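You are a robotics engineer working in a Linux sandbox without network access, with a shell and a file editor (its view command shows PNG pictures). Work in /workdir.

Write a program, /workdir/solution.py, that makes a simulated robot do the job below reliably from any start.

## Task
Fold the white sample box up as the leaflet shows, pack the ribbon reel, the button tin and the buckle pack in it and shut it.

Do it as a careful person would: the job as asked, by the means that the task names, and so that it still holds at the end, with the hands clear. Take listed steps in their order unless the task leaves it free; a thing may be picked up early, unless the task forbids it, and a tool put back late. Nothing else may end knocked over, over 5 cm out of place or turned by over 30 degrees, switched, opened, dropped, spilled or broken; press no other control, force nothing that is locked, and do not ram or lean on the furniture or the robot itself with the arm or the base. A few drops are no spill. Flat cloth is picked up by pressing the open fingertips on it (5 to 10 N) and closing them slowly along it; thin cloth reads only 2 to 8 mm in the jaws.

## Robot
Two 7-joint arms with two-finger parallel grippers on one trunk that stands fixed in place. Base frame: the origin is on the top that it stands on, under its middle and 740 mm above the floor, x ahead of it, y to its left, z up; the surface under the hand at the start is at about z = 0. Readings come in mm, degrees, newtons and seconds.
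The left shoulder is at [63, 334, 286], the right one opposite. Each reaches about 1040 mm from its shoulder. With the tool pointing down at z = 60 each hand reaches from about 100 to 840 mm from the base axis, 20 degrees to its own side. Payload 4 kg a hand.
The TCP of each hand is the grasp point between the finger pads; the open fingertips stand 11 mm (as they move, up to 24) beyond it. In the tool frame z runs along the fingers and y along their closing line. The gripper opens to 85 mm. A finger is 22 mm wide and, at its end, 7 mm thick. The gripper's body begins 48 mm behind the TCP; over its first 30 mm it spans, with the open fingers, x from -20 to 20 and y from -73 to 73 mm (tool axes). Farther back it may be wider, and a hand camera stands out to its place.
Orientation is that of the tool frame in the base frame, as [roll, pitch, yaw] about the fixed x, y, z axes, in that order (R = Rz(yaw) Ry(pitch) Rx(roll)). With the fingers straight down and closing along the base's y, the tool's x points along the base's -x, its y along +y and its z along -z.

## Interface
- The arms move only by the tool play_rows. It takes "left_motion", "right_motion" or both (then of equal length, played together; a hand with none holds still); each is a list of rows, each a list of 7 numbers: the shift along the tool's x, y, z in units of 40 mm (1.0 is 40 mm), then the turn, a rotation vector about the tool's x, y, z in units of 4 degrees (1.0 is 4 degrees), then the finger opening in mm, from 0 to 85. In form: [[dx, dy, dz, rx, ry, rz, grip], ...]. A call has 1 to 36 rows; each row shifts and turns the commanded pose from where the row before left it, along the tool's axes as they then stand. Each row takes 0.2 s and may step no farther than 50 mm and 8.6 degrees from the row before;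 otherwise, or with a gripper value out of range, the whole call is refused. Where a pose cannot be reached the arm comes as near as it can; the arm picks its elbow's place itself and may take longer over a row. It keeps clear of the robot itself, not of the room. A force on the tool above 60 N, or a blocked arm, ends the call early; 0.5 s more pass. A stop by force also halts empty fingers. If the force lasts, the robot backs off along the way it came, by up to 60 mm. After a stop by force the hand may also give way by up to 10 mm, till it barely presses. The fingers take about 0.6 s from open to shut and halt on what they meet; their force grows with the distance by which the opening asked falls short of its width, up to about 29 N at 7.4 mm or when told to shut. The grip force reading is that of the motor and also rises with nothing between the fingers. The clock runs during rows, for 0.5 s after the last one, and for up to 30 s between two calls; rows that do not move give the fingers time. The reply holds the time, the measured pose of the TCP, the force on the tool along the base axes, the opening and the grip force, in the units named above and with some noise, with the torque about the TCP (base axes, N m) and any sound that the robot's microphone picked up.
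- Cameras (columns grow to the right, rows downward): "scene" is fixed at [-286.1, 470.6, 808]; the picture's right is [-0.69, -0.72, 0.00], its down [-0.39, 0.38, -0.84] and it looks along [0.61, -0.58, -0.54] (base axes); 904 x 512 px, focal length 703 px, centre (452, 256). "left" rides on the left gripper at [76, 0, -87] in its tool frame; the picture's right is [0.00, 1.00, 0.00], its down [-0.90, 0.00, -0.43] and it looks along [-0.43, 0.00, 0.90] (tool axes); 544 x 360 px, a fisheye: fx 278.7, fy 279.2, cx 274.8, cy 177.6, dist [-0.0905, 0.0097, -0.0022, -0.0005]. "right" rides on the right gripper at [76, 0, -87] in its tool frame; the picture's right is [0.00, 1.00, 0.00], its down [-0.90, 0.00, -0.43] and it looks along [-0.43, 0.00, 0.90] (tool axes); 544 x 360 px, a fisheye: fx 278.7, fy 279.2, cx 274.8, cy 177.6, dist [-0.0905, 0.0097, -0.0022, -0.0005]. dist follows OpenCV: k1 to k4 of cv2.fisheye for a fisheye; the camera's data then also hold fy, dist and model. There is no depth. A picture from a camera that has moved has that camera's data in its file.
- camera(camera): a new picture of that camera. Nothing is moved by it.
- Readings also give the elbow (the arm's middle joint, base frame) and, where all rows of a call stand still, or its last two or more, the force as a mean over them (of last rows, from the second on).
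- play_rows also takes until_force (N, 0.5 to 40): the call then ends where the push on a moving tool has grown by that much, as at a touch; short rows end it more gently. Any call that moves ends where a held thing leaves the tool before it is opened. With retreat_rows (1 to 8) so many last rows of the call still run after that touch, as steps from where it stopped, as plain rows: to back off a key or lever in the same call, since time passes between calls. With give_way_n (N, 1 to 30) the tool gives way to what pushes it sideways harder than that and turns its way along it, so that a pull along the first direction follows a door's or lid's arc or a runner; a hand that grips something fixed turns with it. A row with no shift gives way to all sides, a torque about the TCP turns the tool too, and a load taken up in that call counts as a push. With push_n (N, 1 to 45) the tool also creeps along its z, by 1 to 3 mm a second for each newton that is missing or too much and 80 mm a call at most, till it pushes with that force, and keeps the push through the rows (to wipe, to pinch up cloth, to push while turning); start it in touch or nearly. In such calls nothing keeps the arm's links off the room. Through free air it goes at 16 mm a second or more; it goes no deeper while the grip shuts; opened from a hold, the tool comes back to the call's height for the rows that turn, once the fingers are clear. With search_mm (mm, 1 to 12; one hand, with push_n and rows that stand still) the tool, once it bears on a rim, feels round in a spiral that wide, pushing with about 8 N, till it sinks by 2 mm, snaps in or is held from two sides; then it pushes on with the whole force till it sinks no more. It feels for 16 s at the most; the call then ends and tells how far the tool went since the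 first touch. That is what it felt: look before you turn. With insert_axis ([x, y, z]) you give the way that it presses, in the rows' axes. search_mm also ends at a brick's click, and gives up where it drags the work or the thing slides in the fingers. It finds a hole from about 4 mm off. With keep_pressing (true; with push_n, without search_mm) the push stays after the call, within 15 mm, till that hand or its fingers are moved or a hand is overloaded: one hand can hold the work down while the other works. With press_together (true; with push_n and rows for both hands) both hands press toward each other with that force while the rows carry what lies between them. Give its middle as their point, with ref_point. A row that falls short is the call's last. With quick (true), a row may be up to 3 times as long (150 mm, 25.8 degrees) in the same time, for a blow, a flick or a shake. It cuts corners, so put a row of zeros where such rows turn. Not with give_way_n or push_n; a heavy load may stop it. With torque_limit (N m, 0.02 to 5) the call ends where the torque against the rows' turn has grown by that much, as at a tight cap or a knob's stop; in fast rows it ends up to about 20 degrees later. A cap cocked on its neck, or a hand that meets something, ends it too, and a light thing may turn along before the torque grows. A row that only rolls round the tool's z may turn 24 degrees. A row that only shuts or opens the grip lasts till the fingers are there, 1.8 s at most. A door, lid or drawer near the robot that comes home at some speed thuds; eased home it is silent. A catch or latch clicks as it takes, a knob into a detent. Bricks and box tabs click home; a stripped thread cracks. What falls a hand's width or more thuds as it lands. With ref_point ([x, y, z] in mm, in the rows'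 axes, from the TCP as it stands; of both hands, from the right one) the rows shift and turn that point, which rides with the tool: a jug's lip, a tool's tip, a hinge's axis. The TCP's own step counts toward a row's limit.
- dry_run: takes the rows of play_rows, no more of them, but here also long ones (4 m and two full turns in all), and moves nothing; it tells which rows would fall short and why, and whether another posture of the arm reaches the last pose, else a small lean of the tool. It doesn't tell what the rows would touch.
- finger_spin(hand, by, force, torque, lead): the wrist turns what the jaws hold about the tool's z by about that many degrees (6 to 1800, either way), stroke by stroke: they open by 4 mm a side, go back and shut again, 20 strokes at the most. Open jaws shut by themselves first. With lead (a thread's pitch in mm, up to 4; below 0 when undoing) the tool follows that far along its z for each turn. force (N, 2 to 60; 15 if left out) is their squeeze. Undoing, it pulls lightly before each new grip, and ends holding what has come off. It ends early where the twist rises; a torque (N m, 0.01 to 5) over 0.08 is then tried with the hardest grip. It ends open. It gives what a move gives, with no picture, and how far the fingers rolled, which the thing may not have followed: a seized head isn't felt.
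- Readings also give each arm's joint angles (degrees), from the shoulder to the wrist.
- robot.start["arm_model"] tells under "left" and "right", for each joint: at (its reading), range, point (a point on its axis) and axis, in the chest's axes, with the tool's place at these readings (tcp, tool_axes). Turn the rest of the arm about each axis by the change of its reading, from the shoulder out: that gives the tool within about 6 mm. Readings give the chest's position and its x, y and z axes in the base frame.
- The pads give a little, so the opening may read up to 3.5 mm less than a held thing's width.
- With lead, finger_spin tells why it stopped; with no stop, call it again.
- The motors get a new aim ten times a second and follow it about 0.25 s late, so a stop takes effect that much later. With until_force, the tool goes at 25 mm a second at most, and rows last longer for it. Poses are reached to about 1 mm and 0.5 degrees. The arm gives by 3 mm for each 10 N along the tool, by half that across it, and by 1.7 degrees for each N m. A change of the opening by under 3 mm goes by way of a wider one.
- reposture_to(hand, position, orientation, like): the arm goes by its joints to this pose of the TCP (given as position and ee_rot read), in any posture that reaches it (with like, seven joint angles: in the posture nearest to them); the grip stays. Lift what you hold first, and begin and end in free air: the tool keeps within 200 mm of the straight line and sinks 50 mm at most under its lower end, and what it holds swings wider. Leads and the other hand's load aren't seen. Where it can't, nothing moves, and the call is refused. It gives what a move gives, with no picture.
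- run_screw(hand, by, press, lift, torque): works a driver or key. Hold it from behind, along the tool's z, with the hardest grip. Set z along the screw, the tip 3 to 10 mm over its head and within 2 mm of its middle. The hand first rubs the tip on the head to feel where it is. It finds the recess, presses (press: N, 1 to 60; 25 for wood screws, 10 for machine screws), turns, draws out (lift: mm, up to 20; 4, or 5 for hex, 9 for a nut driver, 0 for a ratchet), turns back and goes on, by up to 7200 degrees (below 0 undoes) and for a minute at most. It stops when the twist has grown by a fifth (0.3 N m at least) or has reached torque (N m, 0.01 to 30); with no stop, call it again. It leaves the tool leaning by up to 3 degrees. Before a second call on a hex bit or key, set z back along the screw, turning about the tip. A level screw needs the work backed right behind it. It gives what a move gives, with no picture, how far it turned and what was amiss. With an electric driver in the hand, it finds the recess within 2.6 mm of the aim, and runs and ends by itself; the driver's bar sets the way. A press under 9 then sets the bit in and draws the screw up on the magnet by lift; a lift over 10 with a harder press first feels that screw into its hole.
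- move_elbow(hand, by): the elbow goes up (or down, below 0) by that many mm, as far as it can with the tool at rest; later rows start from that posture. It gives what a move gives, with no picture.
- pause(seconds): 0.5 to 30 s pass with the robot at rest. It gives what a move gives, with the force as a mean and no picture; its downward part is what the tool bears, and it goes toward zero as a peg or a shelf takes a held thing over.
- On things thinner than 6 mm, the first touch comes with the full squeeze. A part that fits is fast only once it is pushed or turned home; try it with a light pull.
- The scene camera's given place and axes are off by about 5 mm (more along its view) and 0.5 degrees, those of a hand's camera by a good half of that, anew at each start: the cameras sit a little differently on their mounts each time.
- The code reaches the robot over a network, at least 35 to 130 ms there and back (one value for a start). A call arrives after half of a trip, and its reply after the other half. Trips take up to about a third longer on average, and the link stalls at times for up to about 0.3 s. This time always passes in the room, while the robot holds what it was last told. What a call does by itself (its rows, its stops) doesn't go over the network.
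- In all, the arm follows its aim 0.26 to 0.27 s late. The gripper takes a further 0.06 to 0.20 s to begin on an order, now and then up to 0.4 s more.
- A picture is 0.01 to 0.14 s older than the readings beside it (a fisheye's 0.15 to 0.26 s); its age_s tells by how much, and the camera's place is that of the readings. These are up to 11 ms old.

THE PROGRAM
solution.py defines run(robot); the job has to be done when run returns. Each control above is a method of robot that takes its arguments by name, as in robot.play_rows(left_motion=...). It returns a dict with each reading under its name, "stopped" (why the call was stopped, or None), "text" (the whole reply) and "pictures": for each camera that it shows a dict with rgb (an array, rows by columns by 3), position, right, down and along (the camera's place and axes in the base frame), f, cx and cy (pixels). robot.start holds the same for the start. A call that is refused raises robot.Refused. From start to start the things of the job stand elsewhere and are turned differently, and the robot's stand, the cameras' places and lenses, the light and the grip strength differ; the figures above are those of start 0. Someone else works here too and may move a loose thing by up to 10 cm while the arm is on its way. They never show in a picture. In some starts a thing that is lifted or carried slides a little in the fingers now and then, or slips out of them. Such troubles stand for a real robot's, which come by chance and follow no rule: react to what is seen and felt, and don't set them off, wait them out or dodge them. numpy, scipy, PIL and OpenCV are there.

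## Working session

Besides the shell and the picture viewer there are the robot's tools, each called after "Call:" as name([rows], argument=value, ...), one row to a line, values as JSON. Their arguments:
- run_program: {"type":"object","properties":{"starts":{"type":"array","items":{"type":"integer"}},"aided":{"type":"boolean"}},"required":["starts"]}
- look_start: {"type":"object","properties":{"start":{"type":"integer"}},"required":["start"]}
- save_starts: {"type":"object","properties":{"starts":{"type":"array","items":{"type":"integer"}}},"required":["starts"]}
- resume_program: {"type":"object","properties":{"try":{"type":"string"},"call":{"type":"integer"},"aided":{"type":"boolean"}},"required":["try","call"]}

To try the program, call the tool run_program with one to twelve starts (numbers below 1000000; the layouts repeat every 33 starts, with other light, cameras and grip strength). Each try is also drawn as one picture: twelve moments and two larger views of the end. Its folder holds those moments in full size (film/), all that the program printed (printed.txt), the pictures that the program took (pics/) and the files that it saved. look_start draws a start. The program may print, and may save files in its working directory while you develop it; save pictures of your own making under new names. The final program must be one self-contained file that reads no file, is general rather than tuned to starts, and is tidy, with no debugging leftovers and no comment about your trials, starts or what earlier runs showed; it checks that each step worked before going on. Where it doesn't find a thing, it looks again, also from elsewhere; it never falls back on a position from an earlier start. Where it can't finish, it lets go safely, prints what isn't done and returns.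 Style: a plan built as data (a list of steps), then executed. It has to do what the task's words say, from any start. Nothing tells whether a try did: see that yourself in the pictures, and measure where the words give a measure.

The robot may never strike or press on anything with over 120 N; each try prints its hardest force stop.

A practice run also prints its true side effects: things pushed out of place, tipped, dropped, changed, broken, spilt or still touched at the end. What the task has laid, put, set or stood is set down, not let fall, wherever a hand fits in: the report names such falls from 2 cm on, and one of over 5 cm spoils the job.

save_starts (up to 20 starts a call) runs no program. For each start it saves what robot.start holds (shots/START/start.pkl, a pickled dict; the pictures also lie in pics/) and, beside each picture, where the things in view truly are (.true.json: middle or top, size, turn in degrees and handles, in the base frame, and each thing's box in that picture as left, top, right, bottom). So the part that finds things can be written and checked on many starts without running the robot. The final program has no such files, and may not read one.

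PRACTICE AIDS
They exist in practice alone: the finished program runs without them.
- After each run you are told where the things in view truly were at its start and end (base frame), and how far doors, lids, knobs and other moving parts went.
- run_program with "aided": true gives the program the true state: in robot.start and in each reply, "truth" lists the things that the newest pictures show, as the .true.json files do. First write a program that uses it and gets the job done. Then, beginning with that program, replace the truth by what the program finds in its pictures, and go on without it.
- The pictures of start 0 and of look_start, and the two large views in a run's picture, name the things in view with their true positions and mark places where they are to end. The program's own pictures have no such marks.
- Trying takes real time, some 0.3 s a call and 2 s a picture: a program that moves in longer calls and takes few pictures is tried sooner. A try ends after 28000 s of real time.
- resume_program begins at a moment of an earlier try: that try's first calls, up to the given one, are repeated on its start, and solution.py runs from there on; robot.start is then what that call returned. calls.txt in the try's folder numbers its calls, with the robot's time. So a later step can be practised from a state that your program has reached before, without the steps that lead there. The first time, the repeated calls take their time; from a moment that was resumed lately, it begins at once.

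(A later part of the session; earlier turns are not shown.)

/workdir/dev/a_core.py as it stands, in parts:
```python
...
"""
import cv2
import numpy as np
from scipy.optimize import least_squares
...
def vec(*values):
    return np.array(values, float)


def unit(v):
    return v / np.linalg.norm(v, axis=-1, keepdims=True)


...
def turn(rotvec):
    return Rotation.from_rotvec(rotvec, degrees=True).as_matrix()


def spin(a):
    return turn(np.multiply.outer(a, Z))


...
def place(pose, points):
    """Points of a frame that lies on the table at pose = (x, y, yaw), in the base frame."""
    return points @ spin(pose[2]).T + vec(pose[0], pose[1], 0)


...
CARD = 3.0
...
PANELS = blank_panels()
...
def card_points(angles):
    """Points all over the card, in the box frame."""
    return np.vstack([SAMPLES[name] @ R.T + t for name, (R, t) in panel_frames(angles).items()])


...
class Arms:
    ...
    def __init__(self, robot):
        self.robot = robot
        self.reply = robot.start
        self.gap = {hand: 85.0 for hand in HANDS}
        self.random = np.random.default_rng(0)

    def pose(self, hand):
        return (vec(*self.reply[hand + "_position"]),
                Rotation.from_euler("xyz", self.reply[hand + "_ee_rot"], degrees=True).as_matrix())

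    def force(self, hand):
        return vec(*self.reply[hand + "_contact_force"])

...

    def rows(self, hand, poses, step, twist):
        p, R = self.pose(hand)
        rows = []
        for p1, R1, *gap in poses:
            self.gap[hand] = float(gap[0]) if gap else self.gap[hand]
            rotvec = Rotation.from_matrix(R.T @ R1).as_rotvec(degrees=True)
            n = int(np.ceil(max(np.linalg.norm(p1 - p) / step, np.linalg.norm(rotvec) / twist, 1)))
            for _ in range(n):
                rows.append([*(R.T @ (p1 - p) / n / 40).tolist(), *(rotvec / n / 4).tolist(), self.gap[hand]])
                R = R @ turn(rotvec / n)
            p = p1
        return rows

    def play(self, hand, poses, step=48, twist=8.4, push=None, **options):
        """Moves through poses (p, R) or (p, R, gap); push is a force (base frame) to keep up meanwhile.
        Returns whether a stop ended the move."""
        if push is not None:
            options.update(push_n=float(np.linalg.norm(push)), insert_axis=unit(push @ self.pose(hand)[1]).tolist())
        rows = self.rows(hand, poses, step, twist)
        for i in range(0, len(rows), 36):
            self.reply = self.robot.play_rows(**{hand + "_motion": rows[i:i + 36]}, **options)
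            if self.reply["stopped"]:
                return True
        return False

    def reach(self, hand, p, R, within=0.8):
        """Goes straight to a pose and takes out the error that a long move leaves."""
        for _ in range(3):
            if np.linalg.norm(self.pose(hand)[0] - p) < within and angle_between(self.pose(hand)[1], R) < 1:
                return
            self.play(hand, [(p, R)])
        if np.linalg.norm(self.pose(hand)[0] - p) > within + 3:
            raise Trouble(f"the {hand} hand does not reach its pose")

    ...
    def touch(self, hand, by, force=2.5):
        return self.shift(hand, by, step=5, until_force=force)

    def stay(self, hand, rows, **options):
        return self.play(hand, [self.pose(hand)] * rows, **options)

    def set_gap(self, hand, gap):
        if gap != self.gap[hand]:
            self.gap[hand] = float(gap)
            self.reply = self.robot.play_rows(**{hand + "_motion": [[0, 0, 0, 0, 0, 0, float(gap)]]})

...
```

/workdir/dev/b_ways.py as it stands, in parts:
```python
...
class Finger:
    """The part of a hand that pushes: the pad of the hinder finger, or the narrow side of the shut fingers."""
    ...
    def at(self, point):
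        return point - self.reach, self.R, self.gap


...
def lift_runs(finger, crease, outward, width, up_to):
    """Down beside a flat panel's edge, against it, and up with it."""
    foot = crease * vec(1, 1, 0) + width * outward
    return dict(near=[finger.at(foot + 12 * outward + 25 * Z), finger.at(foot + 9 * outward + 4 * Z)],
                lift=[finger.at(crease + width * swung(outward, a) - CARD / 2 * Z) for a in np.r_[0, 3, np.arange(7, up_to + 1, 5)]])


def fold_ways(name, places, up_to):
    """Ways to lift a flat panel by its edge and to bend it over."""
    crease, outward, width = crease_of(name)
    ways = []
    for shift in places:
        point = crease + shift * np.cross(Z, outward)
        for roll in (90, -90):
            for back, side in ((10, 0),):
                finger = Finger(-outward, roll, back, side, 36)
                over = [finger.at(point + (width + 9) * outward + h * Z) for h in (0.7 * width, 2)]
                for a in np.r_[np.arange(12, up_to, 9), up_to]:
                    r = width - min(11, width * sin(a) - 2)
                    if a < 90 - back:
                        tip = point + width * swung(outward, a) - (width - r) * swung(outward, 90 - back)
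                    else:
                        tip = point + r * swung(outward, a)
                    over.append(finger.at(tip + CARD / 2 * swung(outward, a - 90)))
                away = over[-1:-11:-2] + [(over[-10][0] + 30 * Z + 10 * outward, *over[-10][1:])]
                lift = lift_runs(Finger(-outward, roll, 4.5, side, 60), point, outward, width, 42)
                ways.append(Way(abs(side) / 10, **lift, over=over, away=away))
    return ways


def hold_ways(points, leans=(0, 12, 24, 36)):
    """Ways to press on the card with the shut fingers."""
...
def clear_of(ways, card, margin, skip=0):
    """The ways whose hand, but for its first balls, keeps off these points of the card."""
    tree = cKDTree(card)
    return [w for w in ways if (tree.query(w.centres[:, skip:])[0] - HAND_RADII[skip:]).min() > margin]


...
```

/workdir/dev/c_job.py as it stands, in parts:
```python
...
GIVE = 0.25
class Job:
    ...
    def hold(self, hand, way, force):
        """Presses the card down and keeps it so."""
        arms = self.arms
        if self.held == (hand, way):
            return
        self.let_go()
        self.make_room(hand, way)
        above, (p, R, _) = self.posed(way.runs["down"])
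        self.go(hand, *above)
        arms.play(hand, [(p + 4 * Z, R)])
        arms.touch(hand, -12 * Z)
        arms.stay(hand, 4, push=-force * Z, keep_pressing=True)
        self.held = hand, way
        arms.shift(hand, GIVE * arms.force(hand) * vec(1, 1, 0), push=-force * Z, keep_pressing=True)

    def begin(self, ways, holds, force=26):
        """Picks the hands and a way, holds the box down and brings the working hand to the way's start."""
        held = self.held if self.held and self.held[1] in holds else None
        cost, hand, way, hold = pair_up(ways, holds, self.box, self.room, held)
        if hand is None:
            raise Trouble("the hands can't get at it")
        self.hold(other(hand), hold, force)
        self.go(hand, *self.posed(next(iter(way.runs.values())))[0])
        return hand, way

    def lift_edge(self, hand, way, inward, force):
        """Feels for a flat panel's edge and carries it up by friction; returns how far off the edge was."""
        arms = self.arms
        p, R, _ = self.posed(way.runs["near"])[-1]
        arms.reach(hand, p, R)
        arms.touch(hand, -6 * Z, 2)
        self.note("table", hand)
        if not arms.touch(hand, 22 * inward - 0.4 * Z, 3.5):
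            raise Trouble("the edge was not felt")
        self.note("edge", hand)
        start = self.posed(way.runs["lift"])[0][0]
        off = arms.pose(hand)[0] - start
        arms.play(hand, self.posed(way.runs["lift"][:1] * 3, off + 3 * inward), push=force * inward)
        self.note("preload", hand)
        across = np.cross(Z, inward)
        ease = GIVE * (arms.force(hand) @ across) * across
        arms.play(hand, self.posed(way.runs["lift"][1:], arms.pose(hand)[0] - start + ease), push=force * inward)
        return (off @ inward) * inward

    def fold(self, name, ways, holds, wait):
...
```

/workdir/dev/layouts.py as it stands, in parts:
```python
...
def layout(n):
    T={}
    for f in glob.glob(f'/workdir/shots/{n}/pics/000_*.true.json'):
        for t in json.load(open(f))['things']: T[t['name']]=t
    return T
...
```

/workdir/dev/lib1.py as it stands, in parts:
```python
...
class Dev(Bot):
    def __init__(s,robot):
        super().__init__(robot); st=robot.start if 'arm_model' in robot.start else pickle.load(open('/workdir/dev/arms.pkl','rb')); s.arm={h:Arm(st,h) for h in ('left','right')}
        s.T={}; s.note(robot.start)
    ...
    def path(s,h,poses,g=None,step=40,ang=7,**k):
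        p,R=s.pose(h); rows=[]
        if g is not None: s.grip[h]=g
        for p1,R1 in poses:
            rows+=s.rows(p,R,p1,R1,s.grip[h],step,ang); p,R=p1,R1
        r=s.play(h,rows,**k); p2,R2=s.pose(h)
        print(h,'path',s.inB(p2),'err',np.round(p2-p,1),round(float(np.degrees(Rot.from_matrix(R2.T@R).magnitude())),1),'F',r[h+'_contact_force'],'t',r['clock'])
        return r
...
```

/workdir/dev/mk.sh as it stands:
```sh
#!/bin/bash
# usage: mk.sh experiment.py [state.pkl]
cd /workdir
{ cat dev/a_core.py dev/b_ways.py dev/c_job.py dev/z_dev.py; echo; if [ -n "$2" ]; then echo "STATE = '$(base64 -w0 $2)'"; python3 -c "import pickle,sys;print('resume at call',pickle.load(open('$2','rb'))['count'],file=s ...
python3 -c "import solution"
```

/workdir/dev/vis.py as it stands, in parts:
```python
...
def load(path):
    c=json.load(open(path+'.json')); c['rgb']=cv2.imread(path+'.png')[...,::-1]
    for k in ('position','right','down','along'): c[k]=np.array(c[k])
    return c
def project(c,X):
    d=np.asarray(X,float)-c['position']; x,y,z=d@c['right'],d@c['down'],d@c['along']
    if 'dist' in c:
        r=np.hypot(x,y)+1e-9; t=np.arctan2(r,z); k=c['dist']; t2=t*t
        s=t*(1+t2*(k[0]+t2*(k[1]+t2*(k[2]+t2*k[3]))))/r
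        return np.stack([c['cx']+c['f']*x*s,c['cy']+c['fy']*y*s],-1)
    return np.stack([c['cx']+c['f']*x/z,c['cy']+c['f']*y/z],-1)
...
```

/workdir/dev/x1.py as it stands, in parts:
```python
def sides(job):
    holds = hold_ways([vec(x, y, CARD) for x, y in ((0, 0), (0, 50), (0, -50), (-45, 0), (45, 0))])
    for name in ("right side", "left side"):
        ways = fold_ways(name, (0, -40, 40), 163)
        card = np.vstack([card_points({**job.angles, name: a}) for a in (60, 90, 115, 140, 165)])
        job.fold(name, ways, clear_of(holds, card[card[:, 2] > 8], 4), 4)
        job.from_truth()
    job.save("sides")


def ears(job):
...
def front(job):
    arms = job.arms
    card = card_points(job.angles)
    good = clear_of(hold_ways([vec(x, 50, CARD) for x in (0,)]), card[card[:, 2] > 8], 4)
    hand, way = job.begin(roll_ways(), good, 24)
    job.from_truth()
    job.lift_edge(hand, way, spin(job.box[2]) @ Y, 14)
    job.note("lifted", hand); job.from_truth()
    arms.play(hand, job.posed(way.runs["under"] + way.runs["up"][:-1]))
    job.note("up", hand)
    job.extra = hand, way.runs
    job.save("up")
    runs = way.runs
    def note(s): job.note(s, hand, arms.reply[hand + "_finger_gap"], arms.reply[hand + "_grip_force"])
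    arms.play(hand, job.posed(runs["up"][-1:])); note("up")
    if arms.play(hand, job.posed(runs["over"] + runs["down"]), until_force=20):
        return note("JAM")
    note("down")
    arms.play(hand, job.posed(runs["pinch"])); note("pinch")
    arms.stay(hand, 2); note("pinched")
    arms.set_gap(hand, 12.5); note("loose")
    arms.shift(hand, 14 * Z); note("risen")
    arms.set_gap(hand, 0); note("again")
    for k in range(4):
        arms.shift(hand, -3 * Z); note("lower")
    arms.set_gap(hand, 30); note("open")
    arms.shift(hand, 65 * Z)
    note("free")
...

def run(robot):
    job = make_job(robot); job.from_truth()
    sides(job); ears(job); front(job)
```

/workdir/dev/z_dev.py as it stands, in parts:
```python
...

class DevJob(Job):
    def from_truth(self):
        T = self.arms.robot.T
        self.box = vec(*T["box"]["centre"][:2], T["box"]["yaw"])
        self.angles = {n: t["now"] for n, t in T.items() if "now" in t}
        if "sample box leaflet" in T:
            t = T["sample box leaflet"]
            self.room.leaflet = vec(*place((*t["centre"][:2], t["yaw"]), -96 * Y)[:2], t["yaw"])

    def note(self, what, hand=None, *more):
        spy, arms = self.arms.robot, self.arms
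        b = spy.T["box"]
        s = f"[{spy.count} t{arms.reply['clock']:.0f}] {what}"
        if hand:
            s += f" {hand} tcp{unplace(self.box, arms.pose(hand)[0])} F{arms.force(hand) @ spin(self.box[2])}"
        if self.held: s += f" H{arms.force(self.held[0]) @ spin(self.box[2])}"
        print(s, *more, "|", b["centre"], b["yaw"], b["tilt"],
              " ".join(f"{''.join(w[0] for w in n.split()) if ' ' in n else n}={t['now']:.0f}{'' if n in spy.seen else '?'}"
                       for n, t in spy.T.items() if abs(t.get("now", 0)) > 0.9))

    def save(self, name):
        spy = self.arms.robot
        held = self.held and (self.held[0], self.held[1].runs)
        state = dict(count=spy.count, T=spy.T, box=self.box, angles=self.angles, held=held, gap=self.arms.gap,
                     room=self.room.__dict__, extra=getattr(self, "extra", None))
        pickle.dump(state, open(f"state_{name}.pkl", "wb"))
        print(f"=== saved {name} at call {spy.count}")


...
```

```bash
cd /workdir; cat dev/layouts.py dev/vis.py; python3 dev/layouts.py
```

```text
import json,glob,numpy as np
def layout(n):
    T={}
    for f in glob.glob(f'/workdir/shots/{n}/pics/000_*.true.json'):
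        for t in json.load(open(f))['things']: T[t['name']]=t
    return T
STARTS=[n if n!=8 else 41 for n in range(33)]
if __name__=='__main__':
    for n in STARTS:
        T=layout(n); f=lambda k:(T[k]['centre'][:2],T[k]['yaw']) if k in T else None
        print(n,f('white sample box'),f('sample box leaflet'),f('ribbon reel'),f('button tin'),f('buckle pack'),[ (k,T[k].get('centre')) for k in T if 'sample box' not in k and k not in('ribbon reel','button tin','buckle pack')])
import numpy as np, cv2, json
def load(path):
    c=json.load(open(path+'.json')); c['rgb']=cv2.imread(path+'.png')[...,::-1]
    for k in ('position','right','down','along'): c[k]=np.array(c[k])
    return c
def project(c,X):
    d=np.asarray(X,float)-c['position']; x,y,z=d@c['right'],d@c['down'],d@c['along']
    if 'dist' in c:
        r=np.hypot(x,y)+1e-9; t=np.arctan2(r,z); k=c['dist']; t2=t*t
        s=t*(1+t2*(k[0]+t2*(k[1]+t2*(k[2]+t2*k[3]))))/r
        return np.stack([c['cx']+c['f']*x*s,c['cy']+c['fy']*y*s],-1)
    return np.stack([c['cx']+c['f']*x/z,c['cy']+c['f']*y/z],-1)
def plane(c,o,ex,ey,xr,yr,res):
    xs=np.arange(xr[0],xr[1],res); ys=np.arange(yr[1],yr[0],-res)
    X=o+xs[None,:,None]*ex+ys[:,None,None]*ey
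    uv=project(c,X).astype(np.float32)
    return cv2.remap(np.ascontiguousarray(c['rgb']),uv[...,0],uv[...,1],cv2.INTER_CUBIC)
0 ([462.0, -267.0], 12.0) ([281.0, -534.0], 152.0) ([793.0, -621.0], 44.0) ([735.0, -559.0], 44.0) ([667.0, -488.0], 44.0) []
1 ([501.0, -284.0], 76.0) ([270.0, -575.0], 139.0) ([707.0, -631.0], -23.0) ([740.0, -553.0], -23.0) ([779.0, -462.0], -23.0) [('teal t-shirt', [549.0, -871.0, 36.0]), ('sample basket', [552.0, -862.0, 30.0])]
2 ([184.0, 99.0], -10.0) None ([252.0, -173.0], 81.0) ([168.0, -160.0], 81.0) ([72.0, -145.0], 81.0) []
3 ([295.0, 423.0], 140.0) ([533.0, 176.0], -138.0) ([529.0, 639.0], -120.0) ([602.0, 596.0], -120.0) ([686.0, 546.0], -120.0) []
4 ([331.0, 439.0], 144.0) ([545.0, 176.0], -145.0) ([553.0, 717.0], -131.0) ([618.0, 661.0], -131.0) ([692.0, 597.0], -131.0) [('trimmings board', [625.0, 655.0, 5.0])]
5 ([321.0, 434.0], 105.0) ([553.0, 112.0], -121.0) ([478.0, 697.0], -135.0) ([538.0, 637.0], -135.0) ([607.0, 568.0], -135.0) [('trimmings board', [545.0, 630.0, 5.0])]
6 ([327.0, 454.0], 103.0) ([531.0, 201.0], -137.0) ([534.0, 698.0], -124.0) ([604.0, 650.0], -124.0) ([685.0, 595.0], -124.0) [('checked neckerchief', [228.0, -255.0, 21.0])]
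7 ([299.0, 420.0], 130.0) ([549.0, 117.0], -123.0) ([701.0, 564.0], 29.0) ([659.0, 639.0], 29.0) ([612.0, 724.0], 29.0) []
41 ([313.0, 459.0], 122.0) ([487.0, 147.0], -140.0) ([497.0, 667.0], -140.0) ([551.0, 602.0], -140.0) ([615.0, 527.0], -140.0) [('trimmings board', [558.0, 594.0, 5.0])]
9 ([162.0, -147.0], -165.0) ([522.0, -162.0], -110.0) ([256.0, 179.0], 105.0) ([174.0, 157.0], 105.0) ([79.0, 131.0], 105.0) [('teal t-shirt', [527.0, 304.0, 36.0]), ('sample basket', [520.0, 300.0, 30.0]), ('trimmings board', [164.0, 154.0, 5.0])]
10 ([124.0, 124.0], 118.0) ([380.0, -97.0], -147.0) ([327.0, 296.0], 23.0) ([294.0, 375.0], 23.0) ([255.0, 465.0], 23.0) [('trimmings board', [290.0, 384.0, 5.0]), ('teal t-shirt', [659.0, 195.0, 36.0])]
11 ([168.0, 135.0], 9.0) None ([266.0, -120.0], 114.0) ([188.0, -155.0], 114.0) ([99.0, -195.0], 114.0) [('trimmings board', [179.0, -159.0, 5.0])]
12 ([374.0, 369.0], 115.0) ([607.0, 181.0], -121.0) ([599.0, 705.0], -127.0) ([667.0, 654.0], -127.0) ([746.0, 596.0], -127.0) []
13 ([216.0, 144.0], 11.0) None ([237.0, -158.0], 86.0) ([152.0, -152.0], 86.0) ([55.0, -145.0], 86.0) [('trimmings board', [142.0, -151.0, 5.0])]
14 ([40.0, -162.0], 5.0) None ([202.0, -506.0], 158.0) ([170.0, -585.0], 158.0) ([133.0, -676.0], 158.0) [('trimmings board', [166.0, -594.0, 5.0]), ('teal t-shirt', [-278.0, -654.0, 36.0])]
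15 ([342.0, 368.0], 135.0) ([543.0, 127.0], -119.0) ([604.0, 579.0], 21.0) ([574.0, 658.0], 21.0) ([539.0, 750.0], 21.0) [('trimmings board', [570.0, 668.0, 5.0])]
16 ([106.0, 166.0], -10.0) None ([234.0, -118.0], 99.0) ([150.0, -132.0], 99.0) ([53.0, -147.0], 99.0) [('trimmings board', [140.0, -133.0, 5.0])]
17 ([267.0, -305.0], 11.0) None ([283.0, -792.0], 32.0) ([238.0, -720.0], 32.0) ([186.0, -637.0], 32.0) [('teal t-shirt', [-128.0, -804.0, 36.0]), ('sample basket', [-120.0, -800.0, 30.0]), ('trimmings board', [232.0, -712.0, 5.0])]
18 ([198.0, -115.0], -179.0) ([472.0, -141.0], -97.0) ([88.0, 169.0], -100.0) ([172.0, 155.0], -100.0) ([268.0, 138.0], -100.0) [('teal t-shirt', [528.0, 304.0, 36.0]), ('sample basket', [520.0, 300.0, 30.0])]
19 ([265.0, 145.0], -5.0) None ([53.0, -144.0], -110.0) ([133.0, -173.0], -110.0) ([225.0, -206.0], -110.0) []
20 ([322.0, 443.0], 119.0) ([547.0, 159.0], -120.0) ([510.0, 713.0], -150.0) ([552.0, 639.0], -150.0) ([600.0, 554.0], -150.0) [('trimmings board', [557.0, 631.0, 5.0]), ('checked neckerchief', [228.0, -255.0, 21.0])]
21 ([439.0, -273.0], 64.0) ([265.0, -572.0], 117.0) ([764.0, -409.0], 139.0) ([709.0, -474.0], 139.0) ([645.0, -548.0], 139.0) [('teal t-shirt', [549.0, -871.0, 36.0]), ('sample basket', [552.0, -863.0, 30.0]), ('trimmings board', [703.0, -481.0, 5.0])]
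22 ([120.0, 161.0], 176.0) ([502.0, 124.0], -110.0) ([213.0, 630.0], -165.0) ([235.0, 547.0], -165.0) ([261.0, 453.0], -165.0) [('teal t-shirt', [528.0, 604.0, 36.0]), ('sample basket', [520.0, 600.0, 30.0]), ('trimmings board', [238.0, 538.0, 5.0])]
23 ([242.0, 109.0], 16.0) None ([250.0, -190.0], 87.0) ([165.0, -185.0], 87.0) ([67.0, -179.0], 87.0) [('trimmings board', [155.0, -184.0, 5.0])]
24 ([313.0, 445.0], 142.0) ([580.0, 182.0], -131.0) ([729.0, 587.0], 49.0) ([665.0, 643.0], 49.0) ([591.0, 707.0], 49.0) [('trimmings board', [658.0, 649.0, 5.0]), ('checked neckerchief', [228.0, -255.0, 21.0])]
25 ([504.0, -284.0], 29.0) ([249.0, -569.0], 148.0) ([742.0, -441.0], 125.0) ([673.0, -490.0], 125.0) ([593.0, -547.0], 125.0) []
26 ([288.0, 441.0], 121.0) ([529.0, 180.0], -131.0) ([628.0, 611.0], 48.0) ([566.0, 668.0], 48.0) ([493.0, 735.0], 48.0) [('trimmings board', [558.0, 675.0, 5.0]), ('checked neckerchief', [228.0, -255.0, 21.0])]
27 ([447.0, -323.0], 69.0) ([263.0, -600.0], 137.0) ([914.0, -548.0], 54.0) ([846.0, -498.0], 54.0) ([767.0, -440.0], 54.0) []
28 ([499.0, -244.0], 6.0) ([278.0, -593.0], 136.0) ([788.0, -525.0], 122.0) ([716.0, -570.0], 122.0) ([633.0, -622.0], 122.0) []
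29 ([521.0, -331.0], 11.0) ([279.0, -523.0], 118.0) ([684.0, -570.0], -46.0) ([745.0, -510.0], -46.0) ([815.0, -442.0], -46.0) []
30 ([214.0, 146.0], 10.0) None ([234.0, -208.0], 88.0) ([149.0, -204.0], 88.0) ([51.0, -200.0], 88.0) []
31 ([111.0, 131.0], 128.0) ([339.0, -110.0], -130.0) ([461.0, 431.0], 110.0) ([381.0, 402.0], 110.0) ([289.0, 368.0], 110.0) [('trimmings board', [372.0, 398.0, 5.0]), ('teal t-shirt', [659.0, 195.0, 36.0]), ('sample basket', [651.0, 198.0, 30.0])]
32 ([577.0, -276.0], 34.0) ([311.0, -511.0], 153.0) ([806.0, -451.0], 130.0) ([741.0, -506.0], 130.0) ([666.0, -569.0], 130.0) [('teal t-shirt', [549.0, -871.0, 36.0]), ('sample basket', [552.0, -862.0, 30.0])]
```

```bash
cd /workdir; mkdir -p tmp; cat > tmp/maps.py <<'EOF'
import sys; sys.path.insert(0,'/workdir/dev')
import numpy as np, cv2
from vis import *; from layouts import *
exec(open('/workdir/dev/a_core.py').read())
tiles=[]
xr,yr,res=(-500,1100),(-1100,1100),5.5
for n in map(int,sys.argv[1:]):
    out=None
    for cam in ('left','right','scene'):
        c=load(f'/workdir/shots/{n}/pics/000_{cam}')
        xs=np.arange(xr[0],xr[1],res); ys=np.arange(yr[1],yr[0],-res)
        P=np.stack(list(np.meshgrid(xs,ys))+[np.zeros((len(ys),len(xs)))],-1)
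        uv=project(c,P).astype(np.float32); d=P-c['position']; ang=np.degrees(np.arccos(unit(d)@c['along']))
        h,w=c['rgb'].shape[:2]
        ok=(uv[...,0]>0)&(uv[...,0]<w-1)&(uv[...,1]>0)&(uv[...,1]<h-1)&(ang<60)
        im=cv2.remap(np.ascontiguousarray(c['rgb']),uv[...,0],uv[...,1],cv2.INTER_LINEAR)
        if out is None: out=np.zeros_like(im)
        if cam!='scene': ok&=uv[...,1]<230
        out[ok]=im[ok]
    out=np.ascontiguousarray(out[...,::-1])
    px=lambda p:(int((p[0]-xr[0])/res),int((yr[1]-p[1])/res))
    for p in ((0,0),(60,330),(60,-330)): cv2.circle(out,px(p),9,(0,0,255),1)
    T=layout(n); b=T['white sample box']; pose=(*b['centre'][:2],b['yaw'])
    for name,pan in PANELS.items():
        o=place(pose,np.c_[pan[3],np.zeros(len(pan[3]))]); cv2.polylines(out,[np.array([px(p) for p in o])],True,(255,0,0),1)
    cv2.putText(out,str(n),(5,20),0,0.7,(0,255,255),2)
    tiles.append(out)
k=5
while len(tiles)%k: tiles.append(tiles[0]*0)
cv2.imwrite('/workdir/tmp/maps.png',np.vstack([np.hstack(tiles[i:i+k]) for i in range(0,len(tiles),k)]))
EOF
python3 tmp/maps.py 0 1 3 12 2 19 9 18 10 31 22 14 17 27 6
```

```text
/workdir/tmp/maps.py:13: RuntimeWarning: invalid value encountered in arccos
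  uv=project(c,P).astype(np.float32); d=P-c['position']; ang=np.degrees(np.arccos(unit(d)@c['along']))
```

View /workdir/tmp/maps.png

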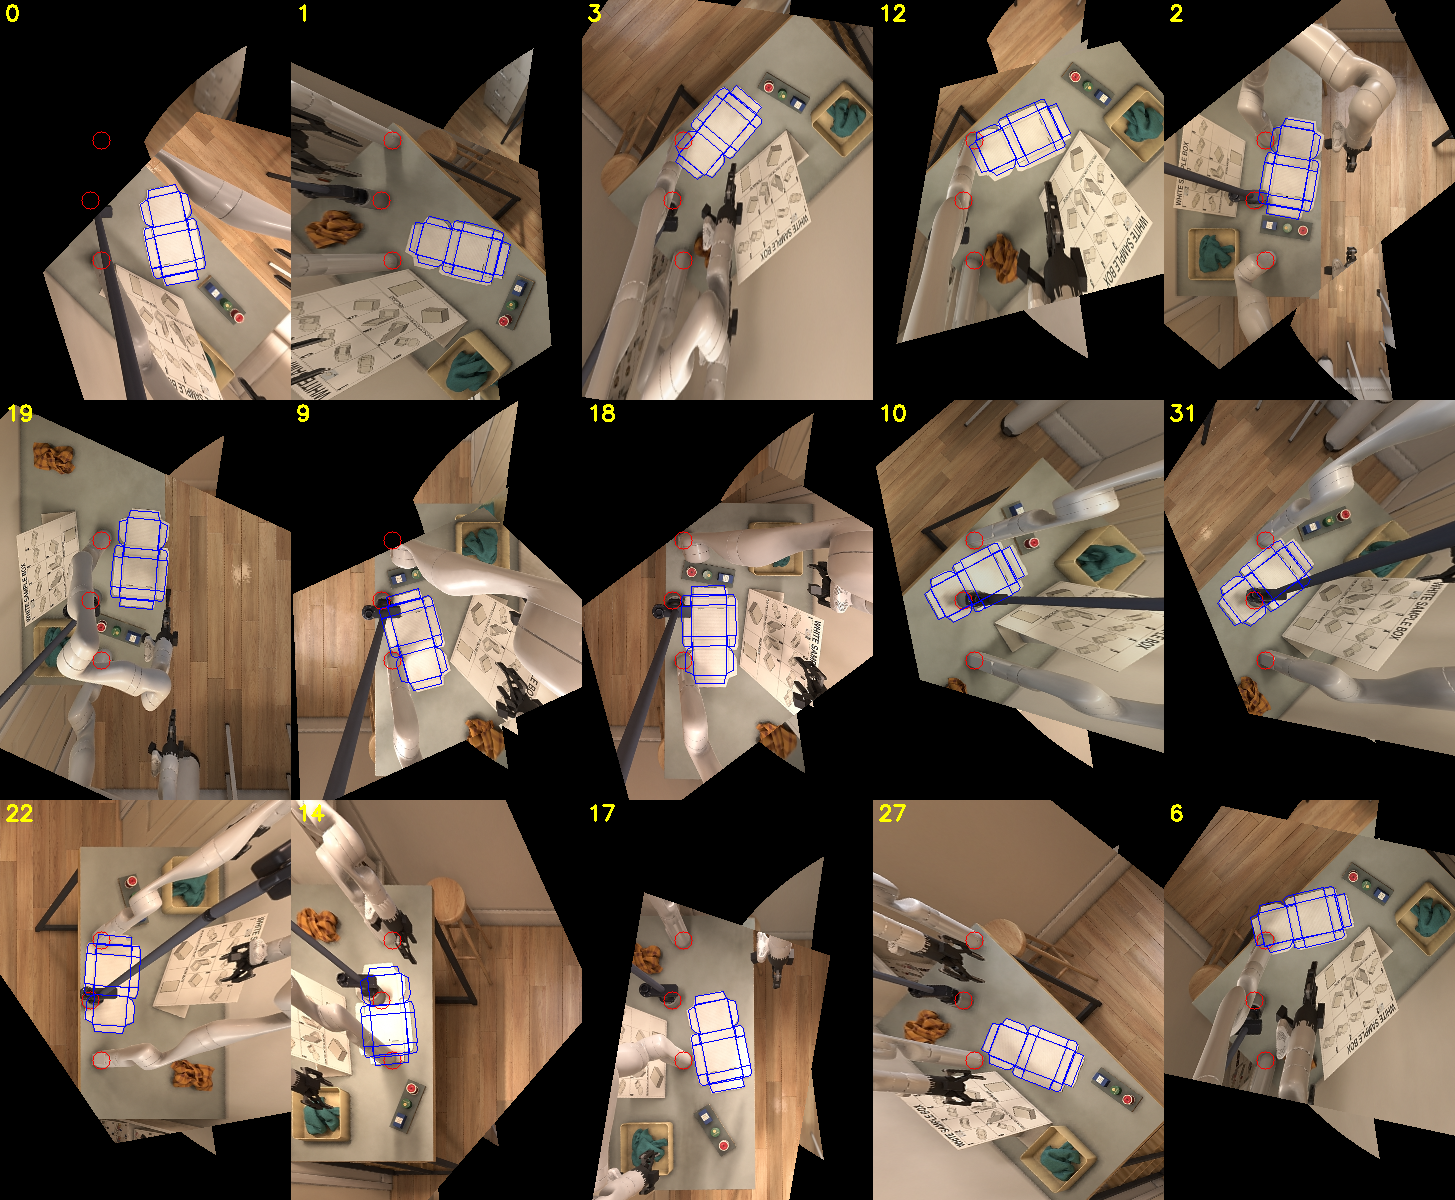

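```bash
cd /workdir; python3 - <<'EOF'
p='dev/a_core.py'; s=open(p).read()
a=s.index("    def rows(self, hand, poses"); b=s.index("    def reach(self")
s=s[:a]+'''    def rows(self, hand, poses, step, twist):
        """The rows that lead through the poses, each with the pose that it ends at."""
        p, R = self.pose(hand)
        rows = []
        for p1, R1, *gap in poses:
            self.gap[hand] = float(gap[0]) if gap else self.gap[hand]
            rotvec = Rotation.from_matrix(R.T @ R1).as_rotvec(degrees=True)
            n = int(np.ceil(max(np.linalg.norm(p1 - p) / step, np.linalg.norm(rotvec) / twist, 1)))
            shift = (p1 - p) / n
            for _ in range(n):
                row = [*(R.T @ shift / 40).tolist(), *(rotvec / n / 4).tolist(), self.gap[hand]]
                p, R = p + shift, R @ turn(rotvec / n)
                rows.append((row, (p, R, self.gap[hand])))
        return rows

    def play(self, hand, poses, step=48, twist=8.4, push=None, **options):
        """Moves through poses (p, R) or (p, R, gap); push is a force (base frame) to keep up meanwhile.
        Returns whether a stop ended the move.  Card that slides off an empty hand doesn't stop it."""
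        while poses:
            if push is not None:
                options.update(push_n=float(np.linalg.norm(push)), insert_axis=unit(push @ self.pose(hand)[1]).tolist())
            rows, ends = zip(*self.rows(hand, poses, step, twist))
            self.reply = self.robot.play_rows(**{hand + "_motion": list(rows[:36])}, **options)
            stop, done = self.reply["stopped"], 36
            if stop:
                if "left the tool" not in stop or self.carrier == hand:
                    return True
                done = max(1, int(re.search(r"row (\\d+)", stop)[1]) - 1)
            poses = ends[done:]
        return False

'''+s[b:]
s=s.replace("import cv2\n","import re\n\nimport cv2\n").replace("        self.random = np","        self.carrier = None\n        self.random = np")
open(p,'w').write(s)

p='dev/b_ways.py'; s=open(p).read()
a=s.index("        for roll in (90, -90):\n            for back, side in ((10, 0),)"); b=s.index("                over = [finger.at(point + (width + 9)")
s=s[:a]+'''        for roll in (0, 180):
            for back, side in ((10, 0),):
                finger = Finger(-outward, roll, back, side, 0)
'''+s[b:]
s=s.replace("Finger(-outward, roll, 4.5, side, 60), point, outward, width, 42)","Finger(-outward, roll, 2, side, 0), point, outward, width, 42)")
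s=s.replace("finger.at(foot + 9 * outward + 4 * Z)]","finger.at(foot + 7 * outward + 4 * Z)]")
open(p,'w').write(s)

p='dev/c_job.py'; s=open(p).read()
a=s.index("        arms.stay(hand, 4, push=-force * Z, keep_pressing=True)"); b=s.index("    def begin(")
s=s[:a]+'''        self.held = hand, way
        arms.stay(hand, 4, push=-force * Z, keep_pressing=True)
        self.note("hold", hand)
        for _ in range(3):
            aside = arms.force(hand) * vec(1, 1, 0)
            if np.linalg.norm(aside) < 2.5:
                break
            arms.shift(hand, GIVE * aside, push=-force * Z, keep_pressing=True)
            self.note("eased", hand)

'''+s[b:]
s=s.replace("force=26):","force=38):")
s=s.replace("22 * inward - 0.4 * Z, 3.5","22 * inward + 0.4 * Z, 4")
open(p,'w').write(s)

p='dev/x1.py'; s=open(p).read()
s=s.replace("good, 24)","good, 38)").replace("(0, -40, 40), 163)","(0, -40, 40), 161)")
a=s.index('    arms.stay(hand, 2); note("pinched")'); b=s.index("def run(")
s=s[:a]+'''    Rb = spin(job.box[2])
    for k in range(3):
        if arms.reply[hand + "_finger_gap"] < 12: break
        arms.shift(hand, Rb @ vec(0, -4, 2)); note("shove")
    arms.set_gap(hand, 30); note("open")
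    arms.shift(hand, 60 * Z)
    note("free")
    job.save("front")
    p, R = arms.pose(hand)
    arms.set_gap(hand, 0)
    job.from_truth()
    arms.reach(hand, place(job.box, vec(0, -76, 24 + 62)), R)
    arms.touch(hand, -15 * Z, 3)
    note("top")
    for f in (10, 20, 30, 45):
        arms.stay(hand, 8, push=-f * Z)
        note(f"press {f}")
    arms.shift(hand, 30 * Z)
    note("free")
    job.save("pressed")


def wings(job):
    holds = hold_ways([vec(x, y, CARD) for x, y in ((0, 220), (0, 170), (0, 265), (-45, 220), (45, 220))])
    for name, places in (("flap", (0, -40, 40)), ("right wing", (0, -25, 25)), ("left wing", (0, -25, 25))):
        job.from_truth()
        ways = fold_ways(name, places, 170)
        card = np.vstack([card_points({**job.angles, name: a}) for a in (60, 90, 115, 140, 165)])
        job.fold(name, ways, clear_of(holds, card[card[:, 2] > 8], 4), 4)
    job.from_truth()
    job.save("wings")


'''+s[b:]
s=s.replace("ears(job); front(job)","ears(job); front(job); wings(job)")
open(p,'w').write(s)
p='dev/z_dev.py'; s=open(p).read()
a=s.index("              \" \".join(f\"{''.join"); b=s.index("    def save(")
s=s[:a]+'''              " ".join(f"{''.join(w[0] for w in n.split()) if ' ' in n else n}={t['now']:.0f}"
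                       for n, t in spy.T.items() if "now" in t and abs(t["now"] - self.told.get(n, 0)) > 1.5))
        self.told.update({n: t["now"] for n, t in spy.T.items() if "now" in t and abs(t["now"] - self.told.get(n, 0)) > 1.5})

'''+s[b:]
s=s.replace("class DevJob(Job):\n","class DevJob(Job):\n    told = {}\n")
s=s.replace('''"|", b["centre"], b["yaw"], b["tilt"],''','''"|", *[int(v) for v in b["centre"][:2]], int(b["yaw"]), f"tilt{b['tilt']}" if b["tilt"] else "",''')
open(p,'w').write(s)
EOF
dev/mk.sh x1.py
```

```text
(no output)
```

Call:
run_program(starts=[25,58], aided=true)

```text
start 25: the program crashed; ended at 35 s after 20 calls; force stops 1, the hardest at 60 N; side effects: trim box is still touched; picture: runs/034_start25/film.png
truly, at the start (base frame, mm): white sample box middle [504.0, -284.0, 2.0], turned 29.0 degrees; ribbon reel middle [742.0, -441.0, 19.0], turned 125.0 degrees; white sample box inside top [503.0, -283.0, 3.0], turned 29.0 degrees; button tin middle [673.0, -490.0, 18.0], turned 125.0 degrees; buckle pack middle [593.0, -547.0, 18.0], turned 125.0 degrees; sample box leaflet middle [249.0, -569.0, 133.0], turned 148.0 degrees; white sample box right lid wing middle [493.0, -36.0, 2.0], turned to 0.0 degrees (shut 90.0, open 0.0); white sample box right back ear middle [556.0, -127.0, 2.0], turned to 0.0 degrees (shut 90.0, open 0.0); white sample box left front ear middle [452.0, -442.0, 2.0], turned to -0.0 degrees (shut 90.0, open 0.0); white sample box left side middle [397.0, -344.0, 2.0], turned to 0.0 degrees (shut 90.0, open 0.0); white sample box lid middle [397.0, -93.0, 2.0], turned to 0.0 degrees (shut 90.0, open 0.0); white sample box back wall middle [449.0, -186.0, 2.0], turned to -0.0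 degrees (shut 90.0, open 0.0); white sample box lid flap middle [347.0, -3.0, 2.0], turned to 0.0 degrees (shut 90.0, open 0.0); white sample box front wall middle [559.0, -383.0, 2.0], turned to -0.0 degrees (shut 90.0, open 0.0); white sample box wall top middle [573.0, -408.0, 2.0], turned to -0.0 degrees (shut 90.0, open 0.0); white sample box right side middle [611.0, -225.0, 2.0], turned to 0.0 degrees (shut 90.0, open 0.0)
truly, at the end (base frame, mm): white sample box middle [464.0, -297.0, 2.0], turned 21.0 degrees; ribbon reel middle [742.0, -441.0, 19.0], turned 125.0 degrees; white sample box inside top [464.0, -295.0, 3.0], turned 21.0 degrees; button tin middle [673.0, -490.0, 18.0], turned 125.0 degrees; buckle pack middle [593.0, -547.0, 18.0], turned 125.0 degrees; white sample box back wall middle [424.0, -192.0, 2.0], turned to 0.0 degrees (shut 90.0, open 0.0); white sample box right side middle [578.0, -253.0, 5.0], turned to 6.6 degrees (shut 90.0, open 0.0); white sample box right back ear middle [538.0, -149.0, 5.0], turned to 0.1 degrees (shut 90.0, open 0.0); white sample box right front ear middle [618.0, -358.0, 4.0], turned to -0.0 degrees (shut 90.0, open 0.0); white sample box left side middle [350.0, -341.0, 2.0], turned to 0.1 degrees (shut 90.0, open 0.0); white sample box front wall middle [504.0, -402.0, 2.0], turned to 0.1 degrees (shut 90.0, open 0.0); white sample box left back ear middle [310.0, -236.0, 2.0], turned to 0.1 degrees (shut 90.0, open 0.0); white sample box lid middle [386.0, -92.0, 2.0], turned to -0.0 degrees (shut 90.0, open 0.0); white sample box right lid wing middle [489.0, -49.0, 2.0], turned to 0.1 degrees (shut 90.0, open 0.0); white sample box wall top middle [515.0, -429.0, 2.0], turned to -0.0 degrees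 (shut 90.0, open 0.0); white sample box inner wall middle [525.0, -455.0, 2.0], turned to -0.0 degrees (shut 90.0, open 0.0)
truly, parts that move: white sample box right lid wing turns from 90 (shut) to 0 (open) degrees: 0 at the start, 0 to 0.1 on the way, 0.1 at the end; white sample box right back ear turns from 90 (shut) to 0 (open) degrees: 0 at the start, 0 to 0.1 on the way, 0.1 at the end; white sample box left front ear turns from 90 (shut) to 0 (open) degrees: -0 at the start, -0 to -0 on the way, -0 at the end; white sample box left side turns from 90 (shut) to 0 (open) degrees: 0 at the start, 0 to 0.1 on the way, 0.1 at the end; white sample box lid turns from 90 (shut) to 0 (open) degrees: 0 at the start, -0.4 to 0 on the way, -0 at the end; white sample box back wall turns from 90 (shut) to 0 (open) degrees: -0 at the start, -0 to 0.3 on the way, 0 at the end; white sample box lid flap turns from 90 (shut) to 0 (open) degrees: 0 at the start, 0 to 0 on the way, 0 at the end; white sample box front wall turns from 90 (shut) to 0 (open) degrees: -0 at the start, -0 to 0.3 on the way, 0.1 at the end
[5 t8] hold left tcp[ 1.3 51.2 26. ] F[-1.9 11.9 29.6] H[-1.9 11.9 29.6] | 506 -288 29  
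[6 t8] eased left tcp[ 1.2 51.3 25.9] F[-1.6 10.6 32.1] H[-1.6 10.6 32.1] | 506 -288 29  
[7 t9] eased left tcp[ 1.3 51.4 25.8] F[-0.3  7.9 35.2] H[-0.3  7.9 35.2] | 506 -288 29  
[8 t10] eased left tcp[ 1.3 51.6 25.8] F[-1.4  4.  36.1] H[-1.4  4.  36.1] | 506 -288 29  
[13 t20] table right tcp[167.3 -41.   24.5] F[-0.7 -0.6 -1. ] H[-0.4  4.4 36.7] | 506 -288 29  
[14 t22] edge right tcp[162.1 -41.6  24.1] F[-1.4 -0.4  1.5] H[-0.1  3.1 36.4] | 506 -288 29  
[15 t23] preload right tcp[156.8 -41.5  27.6] F[13.  -2.2  0. ] H[-0.2  3.5 35.5] | 505 -289 29  rs=3
[16 t25] lifted right tcp[127.5 -41.7  59.3] F[-1.   1.   0.2] H[-1.8  5.6 36.7] [ 2.   1.1 -0. ] | 504 -289 28  rs=6
   STOP 17 stopped in row 4 (right hand): the force on the tool passed its limit at 60 N (the readings are from after the stop); the commanded pose is now the measured one
[19 t33] over right tcp[ 72.9 -38.9  39.1] F[-0.4 -0.7  0.5] H[-1.   0.7  3.2] | 464 -297 21  
[20 t35] away right tcp[130.4 -43.4  90.6] F[-1.   1.1 -0.2] H[-0.6 -0.9  2.8] | 464 -297 21  
Traceback (most recent call last):
  File "solution.py", line 907, in run
    sides(job); ears(job); front(job); wings(job)
    ~~~~~^^^^^
  File "solution.py", line 832, in sides
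    job.fold(name, ways, clear_of(holds, card[card[:, 2] > 8], 4), 4)
    ~~~~~~~~^^^^^^^^^^^^^^^^^^^^^^^^^^^^^^^^^^^^^^^^^^^^^^^^^^^^^^^^^
  File "solution.py", line 733, in fold
    hand, way = self.begin(ways, holds)
                ~~~~~~~~~~^^^^^^^^^^^^^
  File "solution.py", line 707, in begin
    raise Trouble("the hands can't get at it")
<run_path>.Trouble: the hands can't get at it

start 58: the program ran to its end; ended at 327 s after 161 calls; force stops 1, the hardest at 60 N; side effects: trim box lid is still touched; picture: runs/034_start58/film.png
truly, at the start (base frame, mm): white sample box middle [504.0, -285.0, 2.0], turned 29.0 degrees; ribbon reel middle [742.0, -441.0, 19.0], turned 125.0 degrees; white sample box inside top [503.0, -283.0, 3.0], turned 29.0 degrees; button tin middle [672.0, -490.0, 18.0], turned 125.0 degrees; buckle pack middle [592.0, -547.0, 18.0], turned 125.0 degrees; sample box leaflet middle [249.0, -569.0, 133.0], turned 148.0 degrees; white sample box left front ear middle [452.0, -442.0, 2.0], turned to -0.0 degrees (shut 90.0, open 0.0); white sample box right lid wing middle [493.0, -36.0, 2.0], turned to 0.0 degrees (shut 90.0, open 0.0); white sample box right back ear middle [556.0, -128.0, 2.0], turned to 0.0 degrees (shut 90.0, open 0.0); white sample box inner wall middle [586.0, -433.0, 2.0], turned to -0.0 degrees (shut 90.0, open 0.0); white sample box lid middle [397.0, -93.0, 2.0], turned to 0.0 degrees (shut 90.0, open 0.0); white sample box wall top middle [573.0, -408.0, 2.0], turned to -0.0 degrees (shut 90.0, open 0.0); trimmings board middle [664.0, -496.0, 5.0], turned 125.0 degrees; white sample box back wall middle [449.0, -187.0, 2.0], turned to -0.0 degrees (shut 90.0, open 0.0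); white sample box front wall middle [559.0, -383.0, 2.0], turned to -0.0 degrees (shut 90.0, open 0.0); white sample box lid flap middle [347.0, -4.0, 2.0], turned to 0.0 degrees (shut 90.0, open 0.0)
truly, at the end (base frame, mm): white sample box middle [514.0, -277.0, 2.0], turned 30.0 degrees; ribbon reel middle [739.0, -438.0, 19.0], turned 124.0 degrees; white sample box inside top [513.0, -276.0, 3.0], turned 30.0 degrees; button tin middle [668.0, -485.0, 18.0], turned 124.0 degrees; buckle pack middle [587.0, -541.0, 18.0], turned 124.0 degrees; white sample box back wall middle [457.0, -180.0, 1.0], turned to -0.2 degrees (shut 90.0, open 0.0); white sample box lid middle [403.0, -88.0, 1.0], turned to 0.2 degrees (shut 90.0, open 0.0); white sample box left lid wing middle [305.0, -142.0, 5.0], turned to 9.2 degrees (shut 90.0, open 0.0); white sample box right back ear middle [529.0, -169.0, 27.0], turned to 86.0 degrees (shut 90.0, open 0.0); white sample box right lid wing middle [498.0, -29.0, 5.0], turned to 9.7 degrees (shut 90.0, open 0.0); white sample box left back ear middle [352.0, -242.0, 3.0], turned to 0.3 degrees (shut 90.0, open 0.0); white sample box lid flap middle [351.0, 0.0, 2.0], turned to 0.2 degrees (shut 90.0, open 0.0); white sample box right side middle [597.0, -229.0, 27.0], turned to 89.9 degrees (shut 90.0, open 0.0); white sample box left side middle [408.0, -339.0, 3.0], turned to 2.9 degrees (shut 90.0, open 0.0); white sample box right front ear middle [615.0, -318.0, 27.0], turned to 83.8 degrees (shut 90.0, open 0.0); white sample box front wall middle [570.0, -374.0, 2.0], turned to 0.3 degrees (shut 90.0, open 0.0)
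truly, parts that move: white sample box left front ear turns from 90 (shut) to 0 (open) degrees: -0 at the start, -0 to 0.3 on the way, 0.3 at the end; white sample box right lid wing turns from 90 (shut) to 0 (open) degrees: 0 at the start, 0 to 45.2 on the way, 9.7 at the end; white sample box right back ear turns from 90 (shut) to 0 (open) degrees: 0 at the start, -76.6 to 151.8 on the way, 86 at the end; white sample box inner wall turns from 90 (shut) to 0 (open) degrees: -0 at the start, -0 to -0 on the way, -0 at the end; white sample box lid turns from 90 (shut) to 0 (open) degrees: 0 at the start, -0.5 to 0.2 on the way, 0.2 at the end; white sample box wall top turns from 90 (shut) to 0 (open) degrees: -0 at the start, -0 to -0 on the way, -0 at the end; white sample box back wall turns from 90 (shut) to 0 (open) degrees: -0 at the start, -0.2 to 0.4 on the way, -0.2 at the end; white sample box front wall turns from 90 (shut) to 0 (open) degrees: -0 at the start, -0 to 0.4 on the way, 0.3 at the end
-0.4  0.6  0.4] H[-3.6  0.2 37. ] | 514 -277 31  
[115 t233] edge left tcp[-39.3 353.8  27.2] F[-0.4  0.5  0.4] H[-3.1 -0.7 35.9] | 514 -277 31  
[116 t234] preload left tcp[-39.8 336.9  27.2] F[0.7 0.9 2.1] H[-4.3 -0.3 37.6] | 514 -277 31  
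[117 t236] lifted left tcp[-40.  273.6  54.6] F[ 0.9 -0.4  0.4] H[-3.  -0.4 37.5] [ 0.5 -0.9  0. ] | 514 -277 31  
[120 t247] over left tcp[-40.1 278.8  31.4] F[ 0.5  0.4 -0.3] H[-3.   1.4 39.3] | 514 -277 31  
[121 t249] away left tcp[-39.  325.8  85.9] F[ 0.3 -0.2  0.2] H[-2.8 -0.3 39. ] | 514 -277 31  
[127 t262] hold right tcp[-50.2 220.2  27.3] F[-6.3 -3.8 37.9] H[-6.3 -3.8 37.9] | 514 -277 31  
[128 t263] eased right tcp[-50.4 220.2  27.3] F[-3.8 -1.8 36.8] H[-3.8 -1.8 36.8] | 514 -277 31  
[129 t264] eased right tcp[-50.4 220.1  27.3] F[-2.5 -0.  36.4] H[-2.5 -0.  36.4] | 514 -277 31  
[133 t269] table left tcp[150.4 231.9  21.3] F[ 0.9  0.3 -0.4] H[-1.6  0.2 36.5] | 514 -277 31  
[134 t270] edge left tcp[146.1 231.4  21.7] F[ 0.3 -0.2  0.9] H[-1.5 -0.6 36.6] | 514 -277 31  
[135 t271] preload left tcp[145.5 231.7  23.3] F[13.1 -2.4 -0.2] H[-1.1 -0.6 36.4] | 514 -277 31  rw=3
[136 t274] lifted left tcp[134.1 232.1  51.7] F[10.9 -0.1  3.3] H[-2.6 -1.4 36.8] [ 1.9  1.1 -0. ] | 514 -277 31  rw=45
[139 t284] over left tcp[ 73.4 231.6  31. ] F[ 0.6 -0.1 -0.8] H[-2.6  0.4 36.2] | 514 -277 31  rw=10
[140 t286] away left tcp[116.7 231.1  81.8] F[ 0.   0.2 -0.9] H[-1.8  0.1 36.5] | 514 -277 31  
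[146 t296] hold right tcp[  0.2 164.8  25.9] F[-9.1 -1.  38.3] H[-9.1 -1.  38.3] | 514 -277 31  
[147 t297] eased right tcp[  0.1 164.9  25.9] F[-5.8  0.3 35.1] H[-5.8  0.3 35.1] | 514 -277 31  
[148 t298] eased right tcp[  0.1 164.9  25.9] F[-5.2 -0.4 38.1] H[-5.2 -0.4 38.1] | 514 -277 31  
[149 t298] eased right tcp[  0.  164.8  25.9] F[-1.6 -0.5 36.8] H[-1.6 -0.5 36.8] | 514 -277 31  
[154 t310] table left tcp[-150.7  256.    24.3] F[-0.2  0.4  0.9] H[-1.5  0.9 37. ] | 514 -277 31  
[155 t311] edge left tcp[-148.1  255.8   24.5] F[-0.5  0.4  0.1] H[-2.2 -0.5 37.1] | 514 -277 31  
[156 t312] preload left tcp[-146.3  256.4   25.3] F[-12.4   1.6   0.3] H[ 0.5 -0.2 36.9] | 514 -277 31  
[157 t315] lifted left tcp[-133.2  257.    53.1] F[-10.6   2.3   3.1] H[ 2.5 -0.2 37.8] [-3.7 -2.2 -0. ] | 514 -277 30  lw=41
[160 t325] over left tcp[-73.1 256.   31.4] F[0.1 0.3 0.3] H[ 1.5  0.5 37.2] | 514 -277 30  lw=9
[161 t327] away left tcp[-117.3  255.6   83.6] F[ 0.1  0.6 -0.7] H[ 1.6  0.4 37.5] | 514 -277 30  
=== saved wings at call 161
```

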